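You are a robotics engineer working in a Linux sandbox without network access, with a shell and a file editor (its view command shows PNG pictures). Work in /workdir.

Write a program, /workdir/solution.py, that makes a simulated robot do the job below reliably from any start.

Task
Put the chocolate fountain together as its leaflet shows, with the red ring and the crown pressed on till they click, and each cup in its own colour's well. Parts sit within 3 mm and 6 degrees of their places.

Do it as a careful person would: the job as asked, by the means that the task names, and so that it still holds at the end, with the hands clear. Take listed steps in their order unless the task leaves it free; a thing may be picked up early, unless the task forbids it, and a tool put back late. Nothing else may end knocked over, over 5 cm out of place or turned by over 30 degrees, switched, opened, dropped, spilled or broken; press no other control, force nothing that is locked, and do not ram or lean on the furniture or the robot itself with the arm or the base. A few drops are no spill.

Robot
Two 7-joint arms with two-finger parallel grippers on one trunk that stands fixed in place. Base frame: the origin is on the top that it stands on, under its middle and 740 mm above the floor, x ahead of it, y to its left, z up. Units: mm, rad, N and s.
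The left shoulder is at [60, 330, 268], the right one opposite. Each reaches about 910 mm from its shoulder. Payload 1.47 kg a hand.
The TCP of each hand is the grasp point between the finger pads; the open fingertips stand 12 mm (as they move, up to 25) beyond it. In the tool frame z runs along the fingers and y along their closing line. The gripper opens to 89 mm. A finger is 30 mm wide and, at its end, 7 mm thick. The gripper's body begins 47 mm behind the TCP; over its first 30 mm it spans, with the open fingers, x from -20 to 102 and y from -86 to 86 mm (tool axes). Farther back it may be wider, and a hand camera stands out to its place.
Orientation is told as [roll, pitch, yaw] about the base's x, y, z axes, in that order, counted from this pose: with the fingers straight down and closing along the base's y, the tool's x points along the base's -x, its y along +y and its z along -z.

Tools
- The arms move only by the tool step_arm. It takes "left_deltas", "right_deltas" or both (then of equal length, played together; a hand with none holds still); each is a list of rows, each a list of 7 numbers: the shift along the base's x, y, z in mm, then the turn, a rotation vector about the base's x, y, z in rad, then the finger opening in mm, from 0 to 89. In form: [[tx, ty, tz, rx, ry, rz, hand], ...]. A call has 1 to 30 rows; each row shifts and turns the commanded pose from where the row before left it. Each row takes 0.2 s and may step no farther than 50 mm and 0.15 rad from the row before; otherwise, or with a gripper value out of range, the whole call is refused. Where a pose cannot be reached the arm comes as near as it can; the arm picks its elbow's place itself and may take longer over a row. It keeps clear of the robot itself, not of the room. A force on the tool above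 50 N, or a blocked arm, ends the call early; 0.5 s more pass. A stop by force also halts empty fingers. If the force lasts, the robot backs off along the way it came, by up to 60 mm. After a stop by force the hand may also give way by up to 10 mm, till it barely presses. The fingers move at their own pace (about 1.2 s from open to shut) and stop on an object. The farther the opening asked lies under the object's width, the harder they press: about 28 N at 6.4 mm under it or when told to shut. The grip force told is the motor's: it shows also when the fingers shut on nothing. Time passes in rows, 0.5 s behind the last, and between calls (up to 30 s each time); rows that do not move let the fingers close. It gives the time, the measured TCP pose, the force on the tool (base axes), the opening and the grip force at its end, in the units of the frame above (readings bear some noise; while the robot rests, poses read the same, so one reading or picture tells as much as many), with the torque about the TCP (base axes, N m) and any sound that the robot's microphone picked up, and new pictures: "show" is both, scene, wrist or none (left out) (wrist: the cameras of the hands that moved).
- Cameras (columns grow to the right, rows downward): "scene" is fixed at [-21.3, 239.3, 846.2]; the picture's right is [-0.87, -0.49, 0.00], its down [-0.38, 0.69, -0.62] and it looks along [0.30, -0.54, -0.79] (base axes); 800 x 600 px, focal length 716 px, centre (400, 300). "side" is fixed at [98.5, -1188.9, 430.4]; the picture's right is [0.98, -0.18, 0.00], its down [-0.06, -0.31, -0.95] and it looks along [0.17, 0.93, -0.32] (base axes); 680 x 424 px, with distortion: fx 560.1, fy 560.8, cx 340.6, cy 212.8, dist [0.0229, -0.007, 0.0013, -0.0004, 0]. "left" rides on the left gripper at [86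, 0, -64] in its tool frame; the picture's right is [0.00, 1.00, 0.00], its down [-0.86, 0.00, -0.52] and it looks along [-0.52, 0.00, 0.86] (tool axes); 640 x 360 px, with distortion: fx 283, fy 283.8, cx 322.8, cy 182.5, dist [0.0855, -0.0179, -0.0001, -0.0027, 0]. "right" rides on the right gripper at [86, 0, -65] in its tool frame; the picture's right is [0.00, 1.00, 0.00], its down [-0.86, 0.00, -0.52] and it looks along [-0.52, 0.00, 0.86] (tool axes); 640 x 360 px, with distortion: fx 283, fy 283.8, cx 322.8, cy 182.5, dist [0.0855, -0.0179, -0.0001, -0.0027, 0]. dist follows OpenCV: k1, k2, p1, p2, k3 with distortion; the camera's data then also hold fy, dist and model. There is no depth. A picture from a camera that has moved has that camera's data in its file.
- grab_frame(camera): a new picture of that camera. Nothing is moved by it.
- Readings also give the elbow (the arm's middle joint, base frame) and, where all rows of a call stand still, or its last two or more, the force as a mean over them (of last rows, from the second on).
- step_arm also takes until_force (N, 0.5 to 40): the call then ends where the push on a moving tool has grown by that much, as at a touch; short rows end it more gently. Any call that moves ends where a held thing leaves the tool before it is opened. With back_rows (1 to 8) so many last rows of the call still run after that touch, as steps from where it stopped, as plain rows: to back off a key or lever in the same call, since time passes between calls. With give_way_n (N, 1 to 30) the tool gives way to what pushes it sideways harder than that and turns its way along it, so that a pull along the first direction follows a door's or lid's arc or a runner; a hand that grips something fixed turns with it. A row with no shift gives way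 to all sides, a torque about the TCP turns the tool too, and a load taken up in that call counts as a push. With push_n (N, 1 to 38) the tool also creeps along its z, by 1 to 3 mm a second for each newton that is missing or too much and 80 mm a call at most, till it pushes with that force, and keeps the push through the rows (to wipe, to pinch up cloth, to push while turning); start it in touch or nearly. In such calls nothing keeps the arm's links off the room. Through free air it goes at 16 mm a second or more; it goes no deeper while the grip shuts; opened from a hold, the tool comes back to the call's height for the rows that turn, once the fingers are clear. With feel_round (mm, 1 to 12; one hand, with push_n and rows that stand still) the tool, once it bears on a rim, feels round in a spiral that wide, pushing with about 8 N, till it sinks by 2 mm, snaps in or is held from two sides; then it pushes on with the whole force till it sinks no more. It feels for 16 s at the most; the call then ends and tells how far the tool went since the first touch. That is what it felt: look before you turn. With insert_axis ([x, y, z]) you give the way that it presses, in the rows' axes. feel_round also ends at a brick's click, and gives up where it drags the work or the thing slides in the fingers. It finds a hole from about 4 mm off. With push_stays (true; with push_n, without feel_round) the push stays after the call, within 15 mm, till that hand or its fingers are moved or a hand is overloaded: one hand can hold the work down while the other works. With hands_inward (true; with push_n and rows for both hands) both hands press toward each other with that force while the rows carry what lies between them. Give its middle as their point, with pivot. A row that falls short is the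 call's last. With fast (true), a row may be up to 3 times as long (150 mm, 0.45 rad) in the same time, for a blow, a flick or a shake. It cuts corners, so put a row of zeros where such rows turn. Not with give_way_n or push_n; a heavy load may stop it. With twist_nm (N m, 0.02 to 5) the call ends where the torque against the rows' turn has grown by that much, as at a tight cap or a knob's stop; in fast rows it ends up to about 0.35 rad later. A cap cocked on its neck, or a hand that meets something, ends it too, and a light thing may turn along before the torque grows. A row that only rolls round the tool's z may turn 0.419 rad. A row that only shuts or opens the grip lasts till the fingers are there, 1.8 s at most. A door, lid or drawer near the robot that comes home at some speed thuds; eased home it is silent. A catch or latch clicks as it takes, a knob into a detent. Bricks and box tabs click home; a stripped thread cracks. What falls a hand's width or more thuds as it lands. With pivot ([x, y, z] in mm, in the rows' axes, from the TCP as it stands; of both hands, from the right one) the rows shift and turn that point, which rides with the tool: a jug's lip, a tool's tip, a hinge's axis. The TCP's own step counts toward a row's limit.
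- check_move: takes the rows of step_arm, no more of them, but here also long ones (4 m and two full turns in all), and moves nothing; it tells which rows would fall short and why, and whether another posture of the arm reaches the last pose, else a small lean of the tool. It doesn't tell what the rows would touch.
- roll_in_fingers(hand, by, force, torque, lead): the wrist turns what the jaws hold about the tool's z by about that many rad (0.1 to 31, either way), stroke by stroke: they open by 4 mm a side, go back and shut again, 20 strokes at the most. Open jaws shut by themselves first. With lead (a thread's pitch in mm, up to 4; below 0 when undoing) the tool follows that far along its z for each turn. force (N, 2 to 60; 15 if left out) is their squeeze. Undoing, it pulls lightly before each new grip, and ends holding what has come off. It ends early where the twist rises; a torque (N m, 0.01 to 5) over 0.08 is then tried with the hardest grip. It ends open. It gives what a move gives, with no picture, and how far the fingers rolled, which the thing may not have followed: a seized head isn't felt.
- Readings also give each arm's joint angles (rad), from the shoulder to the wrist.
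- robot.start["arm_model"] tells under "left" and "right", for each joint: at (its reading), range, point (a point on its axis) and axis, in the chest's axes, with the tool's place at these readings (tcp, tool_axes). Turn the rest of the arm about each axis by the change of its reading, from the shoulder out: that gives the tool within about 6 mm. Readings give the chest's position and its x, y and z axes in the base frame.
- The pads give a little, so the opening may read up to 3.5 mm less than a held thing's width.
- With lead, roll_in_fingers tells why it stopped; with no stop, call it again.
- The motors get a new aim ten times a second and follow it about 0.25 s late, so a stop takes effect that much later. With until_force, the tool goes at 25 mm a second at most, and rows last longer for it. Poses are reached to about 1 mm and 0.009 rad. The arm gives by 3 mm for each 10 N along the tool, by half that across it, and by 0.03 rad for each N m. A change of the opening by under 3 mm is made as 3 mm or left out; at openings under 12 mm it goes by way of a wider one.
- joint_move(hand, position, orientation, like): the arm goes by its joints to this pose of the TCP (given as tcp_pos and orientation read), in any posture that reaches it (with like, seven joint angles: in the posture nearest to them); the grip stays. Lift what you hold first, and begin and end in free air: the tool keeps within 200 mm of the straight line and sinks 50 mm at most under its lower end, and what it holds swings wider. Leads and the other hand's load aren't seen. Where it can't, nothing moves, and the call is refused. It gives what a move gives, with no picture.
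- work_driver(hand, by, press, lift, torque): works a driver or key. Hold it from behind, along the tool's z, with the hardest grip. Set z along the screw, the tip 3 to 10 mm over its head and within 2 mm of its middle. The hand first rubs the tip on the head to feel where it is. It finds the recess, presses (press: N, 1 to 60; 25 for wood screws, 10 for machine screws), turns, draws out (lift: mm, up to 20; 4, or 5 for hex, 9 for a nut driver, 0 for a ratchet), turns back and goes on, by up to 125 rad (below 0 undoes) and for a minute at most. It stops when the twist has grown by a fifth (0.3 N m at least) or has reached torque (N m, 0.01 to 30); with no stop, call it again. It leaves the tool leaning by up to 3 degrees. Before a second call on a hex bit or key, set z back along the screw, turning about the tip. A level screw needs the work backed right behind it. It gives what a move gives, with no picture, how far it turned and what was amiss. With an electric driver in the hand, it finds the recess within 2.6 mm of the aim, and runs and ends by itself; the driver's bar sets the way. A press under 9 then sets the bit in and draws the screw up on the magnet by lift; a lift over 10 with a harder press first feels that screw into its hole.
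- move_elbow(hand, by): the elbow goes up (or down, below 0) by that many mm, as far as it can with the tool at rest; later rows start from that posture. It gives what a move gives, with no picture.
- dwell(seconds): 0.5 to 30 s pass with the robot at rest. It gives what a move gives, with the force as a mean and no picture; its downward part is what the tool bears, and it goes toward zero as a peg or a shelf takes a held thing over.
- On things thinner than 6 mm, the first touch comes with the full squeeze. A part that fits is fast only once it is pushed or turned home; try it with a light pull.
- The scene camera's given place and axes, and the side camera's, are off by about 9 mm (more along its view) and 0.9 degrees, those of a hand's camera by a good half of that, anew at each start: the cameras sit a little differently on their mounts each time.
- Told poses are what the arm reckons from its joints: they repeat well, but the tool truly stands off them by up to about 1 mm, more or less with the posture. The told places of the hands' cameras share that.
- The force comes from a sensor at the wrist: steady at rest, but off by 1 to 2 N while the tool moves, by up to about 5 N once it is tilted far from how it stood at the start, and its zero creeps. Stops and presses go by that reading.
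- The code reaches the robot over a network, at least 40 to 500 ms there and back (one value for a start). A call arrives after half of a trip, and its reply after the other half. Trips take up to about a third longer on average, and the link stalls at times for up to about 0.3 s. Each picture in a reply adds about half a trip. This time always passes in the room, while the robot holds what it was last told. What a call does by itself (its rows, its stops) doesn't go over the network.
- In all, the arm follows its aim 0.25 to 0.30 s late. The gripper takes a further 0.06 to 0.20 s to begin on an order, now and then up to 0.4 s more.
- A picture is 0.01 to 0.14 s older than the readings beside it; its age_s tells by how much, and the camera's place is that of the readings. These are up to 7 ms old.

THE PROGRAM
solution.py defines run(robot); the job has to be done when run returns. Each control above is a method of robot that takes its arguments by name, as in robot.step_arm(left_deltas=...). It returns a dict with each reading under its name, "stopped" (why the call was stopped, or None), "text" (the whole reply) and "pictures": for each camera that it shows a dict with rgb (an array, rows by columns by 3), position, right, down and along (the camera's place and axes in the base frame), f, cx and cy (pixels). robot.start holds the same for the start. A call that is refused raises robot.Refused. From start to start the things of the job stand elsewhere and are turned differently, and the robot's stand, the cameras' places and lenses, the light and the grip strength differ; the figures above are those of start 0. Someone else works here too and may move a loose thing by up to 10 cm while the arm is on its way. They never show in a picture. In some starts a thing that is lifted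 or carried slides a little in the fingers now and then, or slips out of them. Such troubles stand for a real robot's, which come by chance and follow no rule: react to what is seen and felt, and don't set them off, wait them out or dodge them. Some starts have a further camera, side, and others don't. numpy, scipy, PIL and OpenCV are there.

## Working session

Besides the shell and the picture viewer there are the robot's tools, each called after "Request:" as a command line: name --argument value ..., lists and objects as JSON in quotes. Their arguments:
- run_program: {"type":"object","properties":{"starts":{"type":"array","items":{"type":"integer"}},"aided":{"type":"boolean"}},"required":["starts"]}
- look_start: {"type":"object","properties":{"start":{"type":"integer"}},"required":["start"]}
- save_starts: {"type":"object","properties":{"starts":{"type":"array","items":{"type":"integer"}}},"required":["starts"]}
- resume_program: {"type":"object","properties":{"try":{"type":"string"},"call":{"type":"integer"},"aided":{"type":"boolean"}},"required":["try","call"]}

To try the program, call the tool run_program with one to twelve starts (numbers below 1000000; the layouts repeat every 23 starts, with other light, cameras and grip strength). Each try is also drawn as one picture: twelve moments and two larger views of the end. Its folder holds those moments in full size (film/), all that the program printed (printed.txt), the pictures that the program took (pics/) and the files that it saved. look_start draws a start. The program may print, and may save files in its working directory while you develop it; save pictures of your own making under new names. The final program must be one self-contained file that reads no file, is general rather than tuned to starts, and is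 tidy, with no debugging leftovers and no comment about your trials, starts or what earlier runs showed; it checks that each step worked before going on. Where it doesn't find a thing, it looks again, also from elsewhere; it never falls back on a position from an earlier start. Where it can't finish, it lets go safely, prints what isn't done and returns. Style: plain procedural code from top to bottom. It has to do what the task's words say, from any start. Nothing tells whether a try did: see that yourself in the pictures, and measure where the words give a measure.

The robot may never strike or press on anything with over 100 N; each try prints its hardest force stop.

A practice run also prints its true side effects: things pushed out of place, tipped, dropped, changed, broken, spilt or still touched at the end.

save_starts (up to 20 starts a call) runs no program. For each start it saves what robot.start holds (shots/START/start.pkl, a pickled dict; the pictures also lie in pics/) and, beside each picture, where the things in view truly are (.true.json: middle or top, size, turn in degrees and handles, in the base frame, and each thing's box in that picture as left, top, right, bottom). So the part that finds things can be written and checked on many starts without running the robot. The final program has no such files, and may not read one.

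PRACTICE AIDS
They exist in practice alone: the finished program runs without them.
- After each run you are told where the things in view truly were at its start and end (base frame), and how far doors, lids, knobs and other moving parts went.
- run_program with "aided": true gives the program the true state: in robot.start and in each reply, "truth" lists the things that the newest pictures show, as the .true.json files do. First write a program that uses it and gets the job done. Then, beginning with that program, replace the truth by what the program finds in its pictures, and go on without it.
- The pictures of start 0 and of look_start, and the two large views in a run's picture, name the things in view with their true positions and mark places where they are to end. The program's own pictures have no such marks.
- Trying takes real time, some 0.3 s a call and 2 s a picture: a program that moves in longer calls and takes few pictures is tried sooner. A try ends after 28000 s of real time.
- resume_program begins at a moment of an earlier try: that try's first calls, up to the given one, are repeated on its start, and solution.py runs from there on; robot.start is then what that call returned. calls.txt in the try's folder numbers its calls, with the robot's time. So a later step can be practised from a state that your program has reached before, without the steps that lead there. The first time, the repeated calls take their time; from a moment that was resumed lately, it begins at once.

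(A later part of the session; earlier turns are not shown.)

```bash
cd /workdir/dev; python3 n.py 023 900; grep -h 'stand \|study\|slid\|base lean' ../runs/023_start76/notes.txt | cut -c1-110
```

```text
023_start1003 snaps 0 11: ri 516,150 0.97/0.36 ye 377,-315 0.96/0.40 me 433,48 0.96/0.64 sm 461,-87 0.94/0.71 te 98, | 17:tow toppled tower 437.1 -532.8 21.2 -0.9 -0.5 0.0 | 20:aug toppled auger 337.7 -415.6 12.1 0.9 -0.5 0.0 | 23:yel cannot topple yellow cup | 25:yel put down 390.0 -290.1 0.5 | survey12 | 37:yel ri 517,151 0.97/0.36 ye 390,-290 0.96/0.38 te 98,-144 0.95/0.38 sm 461,-87 0.95/0.73 me 43 | 37:yel end 281s
023_start1004 snaps 0 11: ye 378,-108 0.97/0.37 ri 317,145 0.97/0.37 sm 444,-21 0.94/0.71 me 458,116 0.93/0.65 te 35 | 17:tow toppled tower 338.9 -378.6 21.2 0.9 0.3 0.0 | 20:aug toppled auger 406.7 -454.1 12.1 -0.3 -0.9 0.0 | 23:tea cannot topple teal cup | 25:tea put down 360.7 -239.5 0.0 | survey12 | 37:tea ye 378,-108 0.97/0.37 ri 317,145 0.97/0.37 me 458,116 0.95/0.63 sm 444,-21 0.93/0.70 te 36 | 37:tea lying tower 386.5 -329.5 31.8 95.0 30.3 -7.6 | 
  37 tower lying lean -1.20 7.60 | 40:tow carried True False 28.10 None | 42:tow put down 390.0 -359.7 -0.2 | 42:tow end 453s
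023_start1005 snaps 0 11: ri 324,-10 0.98/0.37 pi 342,-469 0.97/0.39 me 456,-213 0.97/0.59 te 308,-552 0.97/0.39 ye  | 17:tow toppled tower 162.8 -552.9 21.2 0.5 -0.9 0.0 | 20:aug toppled auger 390.0 -648.8 12.1 0.0 1.0 0.0 | 23:pin carried False True 30.40 stopped in row 6: the held thing left the tool | survey12 | 35:pin ri 324,-10 0.98/0.37 ye 452,-387 0.96/0.39 te 308,-552 0.96/0.39 pi 342,-467 0.96/0.39 me  | 35:pin end 340s
023_start70 snaps 2 11: ri 555,142 0.96/0.37 ye 494,-180 0.95/0.37 me 433,121 0.94/0.67 sm 431,-24 0.94/0.71 cr 45 | 18:bow fountain 0.92 2.1 -0.4 0.0 0.02 | 42:lar fountain 0.90 -0.5 -2.1 0.0 0.00 | 81:pin end 970s
023_start71 snaps 2 11: ri 306,-8 0.98/0.35 ye 482,-526 0.98/0.38 me 448,12 0.97/0.67 te 358,-390 0.95/0.39 pi 479 | 82:pin end 876s
023_start72 snaps 2 11: ye 316,-460 0.98/0.38 ri 358,-9 0.97/0.38 pi 416,-574 0.96/0.39 sm 393,-260 0.93/0.70 te 5 | 49:lar fountain 0.96 2.0 0.6 0.0 0.00 | 55:med fountain 0.89 -1.6 -1.3 0.0 -0.00 | 74:yel fountain 0.77 2.2 0.5 0.0 -0.00 | 88:pin end 927s
023_start73 snaps 2 11: ri 365,-15 0.98/0.39 ye 393,-390 0.98/0.39 pi 250,-603 0.97/0.39 te 199,-455 0.97/0.39 sm  | 75:tea landed off 52  | 87:pin end 889s
023_start74 snaps 2 11: ri 404,40 0.96/0.38 ye 407,-369 0.94/0.37 me 538,-54 0.94/0.65 te 376,-106 0.93/0.38 sm 47 | 25:rin lowered True -0.1 -0.0 3.7 | 25:rin felt 297.1 -271.2 66.5 | 25:rin lowered True 0.1 -0.5 0.5 | 42:lar carried False True 38.30 stopped in row 7: the held thing left the tool | survey12 | 54:lar ye 407,-369 0.96/0.38 me 539,-55 0.94/0.63 te 376,-106 0.94/0.38 pi 447,-554 0.93/0.38 sm  | 
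  57 large tier lean 0 10.00 | 72:sma carried False True 48.77 stopped in row 7: the held thing left the tool | survey12 | 84:sma ye 407,-369 0.95/0.37 te 377,-106 0.94/0.38 cr 446,-305 0.92/0.77 pi 447,-554 0.92/0.38 sm | 
  87 small tier lean 0 10.00 | 118:pin end 1131s
023_start76 snaps 2 11: ye 486,-578 0.98/0.38 ri 566,-101 0.97/0.36 te 448,-498 0.94/0.39 me 362,-102 0.93/0.64 cr | 11: landed off 251 | 11: landed off 109 | 16:bas seen 0.10 -1.0 -0.1 0.0 | survey12 | 28:bas ye 488,-577 0.97/0.37 ri 567,-102 0.97/0.38 te 449,-498 0.94/0.39 cr 471,-314 0.93/0.76 me | 43:rin seated 0.95 -0.6 1.0 -3.9 | 89:yel carried False True 17.62 stopped in row 11: the held thing left the tool | survey12 | 101:yel ye 477,-452 0.97/0.37 pi 463,-395 0.94/0.39 | 
  104 yellow cup lean 0.70 10.00 | 116:pin end 1087s
023_start77 snaps 2 11: ri 229,-171 0.97/0.37 ye 419,-510 0.97/0.38 te 317,-459 0.95/0.39 pi 200,-528 0.94/0.39 la | 73:yel held 0.95 -3.5 -1.4 -2.2 0.02 36.70 | 87:tea end 1086s
023_start79 snaps 2 11: ri 511,-122 0.97/0.38 ye 414,-471 0.96/0.38 te 267,-414 0.94/0.38 cr 402,-370 0.93/0.80 pi | 85:pin carried True False 15.78 None | 88:pin end 958s
023_start88 snaps 2 11: ye 299,-466 0.97/0.47 ri 248,-140 0.97/0.38 pi 321,-609 0.97/0.39 te 233,-606 0.96/0.39 sm | 88:pin end 904s
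 14  108 study 3 [212.1 -339.5 0.0] 1.60 ([1.1 0.8 -6.2 2.6 0.2 1.8] 0.31)
 14  108 stand [220.1 171.7 108.4] [224.3 199.1 151.1] -22 38 -0.36
 14  108 base lean 0 10.00
 31  226 study 3 [231.4 -283.1 0.0] 1.61 ([0.9 1.3 -6.4 3.2 0.6 1.5] 0.40)
 31  226 stand [258.9 218.7 158.6] [252.1 213.9 155.1] -10 4 0.00
104  963 study 3 [231.9 -283.2 0.0] 1.61 ([1.0 1.0 -6.3 2.9 0.5 1.3] 0.40)
```

```bash
cd /workdir && ls && wc -l src/*.py solution.py && cat dev/build.py
```

```text
dev
pics
runs
shots
solution.py
src
start0
   360 src/a_motion.py
   488 src/b_vision.py
   692 src/c_job.py
    39 src/d_exp.py
  1578 solution.py
  3157 total
import sys,re
final=len(sys.argv)>1 and sys.argv[1]=='final'
out=[]
for f in ('a_motion','b_vision','c_job')+(() if final else ('d_exp',)):
    for l in open(f'/workdir/src/{f}.py').read().split('\n'):
        if re.match(r'from (a_motion|b_vision) import',l): continue
        if l.startswith('from devlog') and not final: l="import sys; sys.path.insert(0,'/workdir/dev'); from devlog import *"
        if final and l.rstrip().endswith('# DEV'): continue
        if '# FINAL ' in l:
            if not final: continue
            l=l.replace('# FINAL ','')
        if not final and 'print("   ' in l: l=l.replace('print(','note(')
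        out.append(l)
s=re.sub(r'\n{4,}','\n\n\n','\n'.join(out)).rstrip()+'\n'
open('/workdir/solution.py','w').write(s); compile(s,'solution.py','exec'); print(s.count('\n'),'lines')
```

```bash
cd /workdir && cat src/a_motion.py
```

```text
"""Assemble the chocolate fountain with the right arm and its hand camera. Units: mm, rad, N."""
import cv2
import numpy as np
from scipy.ndimage import gaussian_filter1d
from scipy.optimize import least_squares, linear_sum_assignment
from scipy.spatial.transform import Rotation

UP = np.array([0.0, 0.0, 1.0])
FINGERS_DOWN = np.diag([-1.0, 1.0, -1.0])

# ---------------------------------------------------------------- the arm

SHOULDER = {"left": np.array([60.0, 330, 268]), "right": np.array([60.0, -330, 268])}
MIRROR = {"left": np.array([-1, 1, -1, 1, -1, 1, -1]), "right": np.ones(7)}
UPPER_ARM = np.array([52.5, 0, 293])
FOREARM = np.array([-77.5, 0, 342.5])
WRIST_TO_TCP = np.array([-76, 0, 246.8])
JOINT_LOW = np.array([-2.95, -1.75, -2.95, 0.3, -2.95, -1.55, -2.92])
JOINT_HIGH = np.array([2.95, 1.75, 2.95, 3.0, 2.95, 2.9, 2.92])
# Capsules round the links: link, one end, other end, radius.
CAPSULES = [
    (0, (0, 0, -260), (0, 0, -190), 70), (0, (0, 0, -160), (0, 0, -130), 58),
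    (1, (0, 5, -108), (0, -8, 0), 56), (1, (0, 0, -40), (0, 31, 0), 52),
    (2, (0, 76, 0), (0, 74, 100), 52), (2, (0, 60, 105), (0, 0, 110), 48), (2, (0, 0, 40), (0, 0, 170), 44),
    (3, (0, 0, 170), (52, 5, 293), 46),
    (4, (0, 5, 0), (0, -70, 0), 43), (4, (0, -65, 0), (-70, -50, 70), 36), (4, (-77, 0, 90), (-77, 0, 170), 42),
    (5, (0, 0, -170), (0, -55, -70), 38), (5, (0, -55, -70), (0, -55, 0), 32),
    (6, (0, -40, 0), (5, 7, 0), 42), (6, (0, 0, 0), (-76, 0, 0), 38), (6, (-76, 0, -10), (-76, 0, 80), 39),
]
ARM_BALLS = np.array([(link, *point, radius) for link, a, b, radius in CAPSULES
                      for point in np.linspace(a, b, int(np.linalg.norm(np.subtract(a, b)) / 32) + 2)])
ARM_LINK = ARM_BALLS[:, 0].astype(int)
SELF_MARGIN, ENOUGH_ROOM = 15, 15

state = {"random": np.random.default_rng(0)}


def first(items):
    return items[0]


def turn(axis, angle):
    """Rotation matrices about the x (0), y (1) or z (2) axis."""
    angle = np.asarray(angle, float)
    i, j = (axis + 1) % 3, (axis + 2) % 3
    out = np.zeros(angle.shape + (3, 3))
    out[..., axis, axis] = 1
    out[..., i, i] = out[..., j, j] = np.cos(angle)
    out[..., j, i] = np.sin(angle)
    out[..., i, j] = -np.sin(angle)
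    return out


def link_frames(q, hand="right"):
    """Origins and axes of the foot, the six links and the tool."""
    q = np.asarray(q, float) * MIRROR[hand] + [0, 0, 0, 0, 0, 0, np.pi]
    axes = [turn(2, 0 * q[..., 0])]
    for j in range(7):
        axes.append(axes[-1] @ turn(1 if j % 2 else 2, q[..., j]))
    shoulder = SHOULDER[hand] + 0 * q[..., :3]
    elbow = shoulder + axes[3] @ UPPER_ARM
    wrist = elbow + axes[4] @ FOREARM
    tcp = wrist + axes[6] @ WRIST_TO_TCP
    return np.stack([shoulder] * 4 + [elbow, wrist, wrist, tcp], -2), np.stack(axes, -3)


def postures(tcp, axes):
    """Postures of the right arm for each of these tool poses, with the index of the pose that each reaches."""
    q7 = np.linspace(-2.85, 2.85, 58)
    link6 = axes[:, None] @ turn(2, -q7 - np.pi)
    d = np.einsum("nkji,nj->nki", link6, SHOULDER["right"] - tcp) + WRIST_TO_TCP
    a, b = np.linalg.norm(UPPER_ARM), np.linalg.norm(FOREARM)
    bend = np.arccos(UPPER_ARM[2] / a) + np.arccos(FOREARM[2] / b)
    found = []
    with np.errstate(invalid="ignore"):
        q4 = np.arccos(((d * d).sum(-1) - a * a - b * b) / (2 * a * b)) + bend
        u = -FOREARM - turn(1, -q4) @ UPPER_ARM
        roll = np.arcsin(-d[..., 1] / u[..., 0])
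        for q5 in (roll, np.pi - roll):
            q6 = np.arctan2(u[..., 0] * np.cos(q5), u[..., 2]) - np.arctan2(d[..., 0], d[..., 2])
            m = link6 @ turn(1, -q6) @ turn(2, -q5) @ turn(1, -q4)
            for s in (1, -1):
                found.append(np.stack([np.arctan2(s * m[..., 1, 2], s * m[..., 0, 2]), s * np.arccos(m[..., 2, 2]),
                                       np.arctan2(s * m[..., 2, 1], -s * m[..., 2, 0]), q4, q5, q6, q7 + 0 * q4], -1))
        q = (np.concatenate(found, 1) + np.pi) % (2 * np.pi) - np.pi
    allowed = ((q > JOINT_LOW) & (q < JOINT_HIGH)).all(-1)
    return q[allowed], np.nonzero(allowed)[0]


def follow(q, tcp, axes):
    """The postures once the tool has gone on to these poses with the least motion of the joints, and which got there."""
    for _ in range(30):
        origins, frames = link_frames(q)
        error = np.hstack([tcp - origins[:, 7], 150 * np.cross(frames[:, 7], axes, axis=-2).sum(-1)])
        size = np.linalg.norm(error, axis=1) + 1e-9
        if size.max() < 1:
            break
        spin = np.stack([frames[:, j + 1, :, 1 if j % 2 else 2] for j in range(7)], 1)
        jacobian = np.concatenate([np.cross(spin, origins[:, 7:] - origins[:, 1:]), 300 * spin], -1)
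        wanted = (error * np.minimum(20 / size, 1)[:, None])[..., None]
        q = q + (jacobian @ np.linalg.solve(jacobian.swapaxes(1, 2) @ jacobian + 10 * np.eye(6), wanted))[..., 0]
    return q, size < 3


def tip_reach(opening):
    """How far the fingertips stand beyond the TCP."""
    return np.sqrt(55 ** 2 - (opening / 2 - 9) ** 2) - 30


def finger_balls(opening):
    tip, y = tip_reach(opening), opening / 2
    one = [(x, y + 3.5, tip - z, 3.5) for x in (-12, 0, 12) for z in (3, 13, 24, 36)]
    one += [(0, y + 5.5, tip - z, 7) for z in (17, 29, 41)] + [(x, y + 3, tip - 52, 7) for x in (-8, 8)]
    return np.vstack([one, np.array(one) * [1, -1, 1, 1]])


def palm_balls(opening):
    tip, y = tip_reach(opening), opening / 2
    side = [(0, y + 17, tip - 55, 9), (0, y + 31, tip - 72, 13), (0, y + 18, tip - 83, 10), (-9, 39, -58, 10),
            (9, 39, -58, 10), (0, 28, -69, 22), (0, 22, -95, 28), (0, 13, -125, 33)]
    middle = [(0, 0, -69, 22), (-37, 0, -88, 20), (-37, 0, -103, 20), (89, 0, -73, 17), (70, 0, -97, 10),
              (52, 0, -108, 10), (0, 0, -160, 39)]
    return np.vstack([side, np.array(side) * [1, -1, 1, 1], middle])


def carried(balls, origin, axes):
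    """Balls given in a moving frame, in the base frame."""
    centres = origin[..., None, :] + balls[:, :3] @ axes.swapaxes(-1, -2)
    return np.concatenate([centres, balls[:, 3:] + 0 * centres[..., :1]], -1)


def arm_balls(q, hand="right"):
    origins, axes = link_frames(q, hand)
    local = ARM_BALLS[:, 1:] * [1, -1 if hand == "left" else 1, 1, 1]
    return np.concatenate([carried(local[ARM_LINK == k], origins[..., k, :], axes[..., k, :, :]) for k in range(7)], -2)


def gap_between(a, b):
    """Least gap between two sets of balls."""
    a, b = a.astype(np.float32), b.astype(np.float32)
    p, q = a[..., :3], b[..., :3]
    square = (p * p).sum(-1)[..., None] + (q * q).sum(-1)[..., None, :] - 2 * p @ q.swapaxes(-1, -2)
    return (np.sqrt(np.abs(square)) - a[..., 3:] - b[..., None, :, 3]).min((-1, -2))


def gap_to_room(balls, cylinders):
    """Least gap from balls to upright cylinders (x, y, radius, top) and to the leaflets."""
    x, y, z, radius = np.moveaxis(balls.astype(np.float32), -1, 0)
    gap = np.full(x.shape, 999, np.float32)
    for cx, cy, r, top in np.array(cylinders, np.float32).reshape(-1, 4):
        side, over = np.hypot(x - cx, y - cy) - r, z - top
        gap = np.minimum(gap, np.where((side > 0) & (over > 0), np.hypot(side, over), np.maximum(side, over)))
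    for foot_x, foot_y, half_width in state["leaflets"]:
        face = (foot_x - x) * 0.85 + z * 0.53
        gap = np.minimum(gap, np.maximum(np.maximum(face, z - 270), np.abs(y - foot_y) - half_width))
        gap = np.minimum(gap, np.maximum(foot_x + 160 - x, z - 380))
    return (gap - radius).min(-1)


def hand_clearance(tcp, axes, opening, cylinders, load=None):
    """Clearance of the hand and what it holds; the palm has to stay well above the table as well."""
    palm, fingers = carried(palm_balls(opening), tcp, axes), carried(finger_balls(opening), tcp, axes)
    gap = np.minimum(gap_to_room(palm, cylinders), gap_to_room(fingers, cylinders) + 6)
    if load is not None:
        gap = np.minimum(gap, gap_to_room(carried(load, tcp, axes), cylinders))
    return np.minimum(gap, (palm[..., 2] - palm[..., 3]).min(-1) - 8)


def arm_clearance(q, opening, cylinders, load=None):
    """Clearance of the right arm from the room, from itself and from the left arm."""
    origins, axes = link_frames(q)
    arm = arm_balls(q)
    hand = np.vstack([palm_balls(opening), finger_balls(opening)[::3]] + ([] if load is None else [load]))
    hand = carried(hand, origins[:, 7], axes[:, 7])
    moving = arm[:, ARM_LINK >= 2]
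    wrist = np.concatenate([arm[:, ARM_LINK == 6], hand], 1)
    own = np.min([gap_between(arm[:, ARM_LINK <= 3], wrist), gap_between(arm[:, ARM_LINK <= 2], arm[:, ARM_LINK == 5]),
                  gap_between(arm[:, ARM_LINK <= 1], arm[:, ARM_LINK == 4])], 0)
    other = gap_between(np.concatenate([moving[:, ::2], hand[:, :23]], 1), state["left arm"])
    limits = np.minimum(q - JOINT_LOW, JOINT_HIGH - q).min(-1)
    return np.min([gap_to_room(moving, cylinders) - 12, (moving[..., 2] - moving[..., 3]).min(-1) - 35,
                   own - SELF_MARGIN, other - 35, 8 + 200 * limits], 0)


def free_postures(axes, lines, opening, cylinders, penalty):
    """Ways for the arm to follow one of several lines of points, each line with its own tool orientation.

    Returns the postures at the end of the line and, for each, its line's index, its clearance and a cost."""
    room = hand_clearance(lines, axes[:, None], opening, cylinders).min(1)
    roomy = np.nonzero(room > 0)[0]
    q, index = postures(lines[roomy, 0], axes[roomy])
    index = roomy[index]
    gap, awkward = room[index], 0.5 * np.abs(q[:, [2, 4]]).sum(1) + 4 * (np.abs(q[:, 6]) > 2.4)
    for k in range(lines.shape[1]):
        if len(q):
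            q, reached = follow(q, lines[index, k], axes[index])
            gap = np.minimum(gap, arm_clearance(q, opening, cylinders)) - 999 * ~reached
            merit = np.minimum(gap, ENOUGH_ROOM) - penalty[index]
            kept = np.nonzero((gap > 0) & (merit > merit.max() - 10))[0]
            kept = kept[np.argsort(gap[kept])[::-1][::len(kept) // 400 + 1]]
            q, index, gap, awkward = q[kept], index[kept], gap[kept], awkward[kept]
    return q, index, gap, awkward + penalty[index] - np.minimum(gap, ENOUGH_ROOM)


def joint_distance(a, b):
    return np.abs(a - b) @ [1, 1, 2, 1, 2, 1, 0.7]


def links_apart(a, b):
    """How far the elbow, the wrist or the tool stand apart in two postures."""
    return np.linalg.norm(link_frames(a)[0] - link_frames(b)[0], axis=-1).max()


# ---------------------------------------------------------------- moving

def joints():
    return np.array(state["reading"]["right_joint angles"], float)


def tool_pose(hand="right"):
    reading = state["reading"]
    return (np.array(reading[hand + "_tcp_pos"], float),
            Rotation.from_euler("xyz", reading[hand + "_orientation"]).as_matrix() @ FINGERS_DOWN)


def rows_for(shift, spin, opening, step):
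    count = int(max(np.linalg.norm(shift) / step, np.linalg.norm(spin) / 0.1)) + 1
    return [[*(np.r_[shift, spin] / count).tolist(), float(opening)]] * count


def play(robot, rows, hand="right", **options):
    """Plays rows; tells whether they ran to their end."""
    for k in range(0, len(rows), 30):
        state["reading"] = robot.step_arm(**{hand + "_deltas": rows[k:k + 30]}, **options)
        state["heard"] += str(state["reading"].get("heard", ""))
        if state["reading"]["stopped"]:
            return False
    return True


def move_to(robot, tcp, axes=None, step=25, **options):
    """Moves the right tool in a straight line; tells whether nothing stopped it."""
    here, here_axes = tool_pose()
    spin = np.zeros(3) if axes is None else Rotation.from_matrix(axes @ here_axes.T).as_rotvec()
    return play(robot, rows_for(tcp - here, spin, state["opening"], step), **options)


def settle_at(robot, tcp, axes):
    """Corrects the tool's pose till the readings agree with it."""
    for _ in range(3):
        here, here_axes = tool_pose()
        if np.linalg.norm(here - tcp) < 0.5 and np.abs(here_axes - axes).max() < 0.005:
            break
        move_to(robot, tcp, axes, step=10)
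    return np.linalg.norm(tool_pose()[0] - tcp) < 2


def set_opening(robot, opening):
    state["opening"] = opening
    play(robot, [[0, 0, 0, 0, 0, 0, float(opening)]])


def park_left_arm(robot):
    here = tool_pose("left")[0]
    lift = np.array([0, 0, max(380 - here[2], 0)])
    away = np.array([300, 430, 380]) - here - lift
    play(robot, rows_for(lift, np.zeros(3), 89, 40) + rows_for(away, np.zeros(3), 89, 40), "left")
    q = state["reading"]["left_joint angles"]
    state["left arm"] = np.vstack([arm_balls(q, "left"), carried(palm_balls(89), *tool_pose("left"))])[::2]


def route_clearance(route, cylinders, load):
    """Clearance along a route through joint space; more is asked of its middle than of its ends."""
    q = np.vstack([np.linspace(a, b, int(np.abs(b - a).max() / 0.07) + 2) for a, b in zip(route, route[1:])])
    origins, axes = link_frames(q)
    tcp, opening = origins[:, 7], state["reading"]["right_gripper_width"]
    from_ends = np.minimum(*(np.linalg.norm(origins[:, 4:] - origins[k, 4:], axis=-1).max(1) for k in (0, -1)))
    hand = hand_clearance(tcp, axes[:, 7], opening, cylinders, load)
    arm = arm_clearance(q, opening, cylinders, load)
    low = carried(finger_balls(opening) if load is None else load, tcp, axes[:, 7])
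    height = (low[..., 2] - low[..., 3]).min(1)
    slack = np.inf
    for gap, wanted in ((hand, 35), (arm, 10), (height, 150)):
        floor = min(gap[0], gap[-1], wanted) - 3
        slack = min(slack, (gap - np.minimum(floor + 0.15 * np.maximum(from_ends - 40, 0), wanted - 3)).min())
    return slack


def find_route(start, goal, cylinders, load):
    """A clear route through joint space, by way of one or two more postures if need be."""
    random = state["random"]
    route, slack = [start, goal], route_clearance([start, goal], cylinders, load)
    for k in range(1500):
        if slack >= 0:
            break
        if k % 2 and len(route) > 2:
            vias = [via + random.normal(0, 0.1, 7) for via in route[1:-1]]
        else:
            vias = [start + t * (goal - start) + random.normal(0, min(0.15 + k / 300, 0.9), 7)
                    for t in ([0.5] if k % 4 else [0.2, 0.8])]
        trial = [start, *np.clip(vias, JOINT_LOW, JOINT_HIGH), goal]
        trial_slack = route_clearance(trial, cylinders, load)
        if trial_slack > slack:
            route, slack = trial, trial_slack
    if slack < 0: print("   route", k, round(float(slack), 1))  # DEV
    return route if slack > -8 else None


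def step_joints(robot, q):
    """One move by the joints; tells whether the arm arrived in that posture."""
    origins, axes = link_frames(q)
    orientation = Rotation.from_matrix(axes[7] @ FINGERS_DOWN).as_euler("xyz")
    try:
        state["reading"] = robot.joint_move(hand="right", position=origins[7].tolist(),
                                            orientation=orientation.tolist(), like=q.tolist())
    except robot.Refused:
        print("   refused", joints().round(2), q.round(2), str(sys.exc_info()[1])[:160])  # DEV
        return False
    if links_apart(joints(), q) > 50 or state["reading"]["stopped"]: print("   landed off", round(links_apart(joints(), q)), (joints() - q).round(2), q.round(2), state["reading"]["stopped"])  # DEV
    return True


def travel(robot, goal, cylinders, load=None):
    """Goes to a posture in short moves by the joints; plans anew where the arm strays from the route."""
    route = None
    for _ in range(40):
        route = route or find_route(joints(), goal, cylinders, load)
        if route is None:
            return False
        here, target = route[:2]
        length = np.abs(target - here)[:6].max() + 1e-6
        for stride in (0.8, 0.4, 0.55, 0.25, 0.12):
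            share = 1 / np.ceil(length / stride)
            route[0] = here + share * (target - here)
            if step_joints(robot, route[0]):
                break
        else:
            return False
        if state["reading"]["stopped"]:
            return False
        if links_apart(joints(), route[0]) > 60:
            if share == 1 and len(route) == 2:
                return False
            route = None
        elif share == 1:
            route = route[1:]
            if len(route) == 1:
                return True
    return False


def go_to_any(robot, axes, points, opening, cylinders, penalty):
    """Takes the empty hand to the handiest of several poses; tells whether it got there."""
    q, _, _, cost = free_postures(axes, points[:, None], opening, cylinders, penalty)
    cost = cost + 0.25 * joint_distance(q, joints())
    for _ in range(2):
        if len(q) and travel(robot, q[np.argmin(cost)], cylinders):
            return True
        cost = cost + 20 * (joint_distance(q, q[np.argmin(cost)]) < 2) if len(q) else cost
    return False
```

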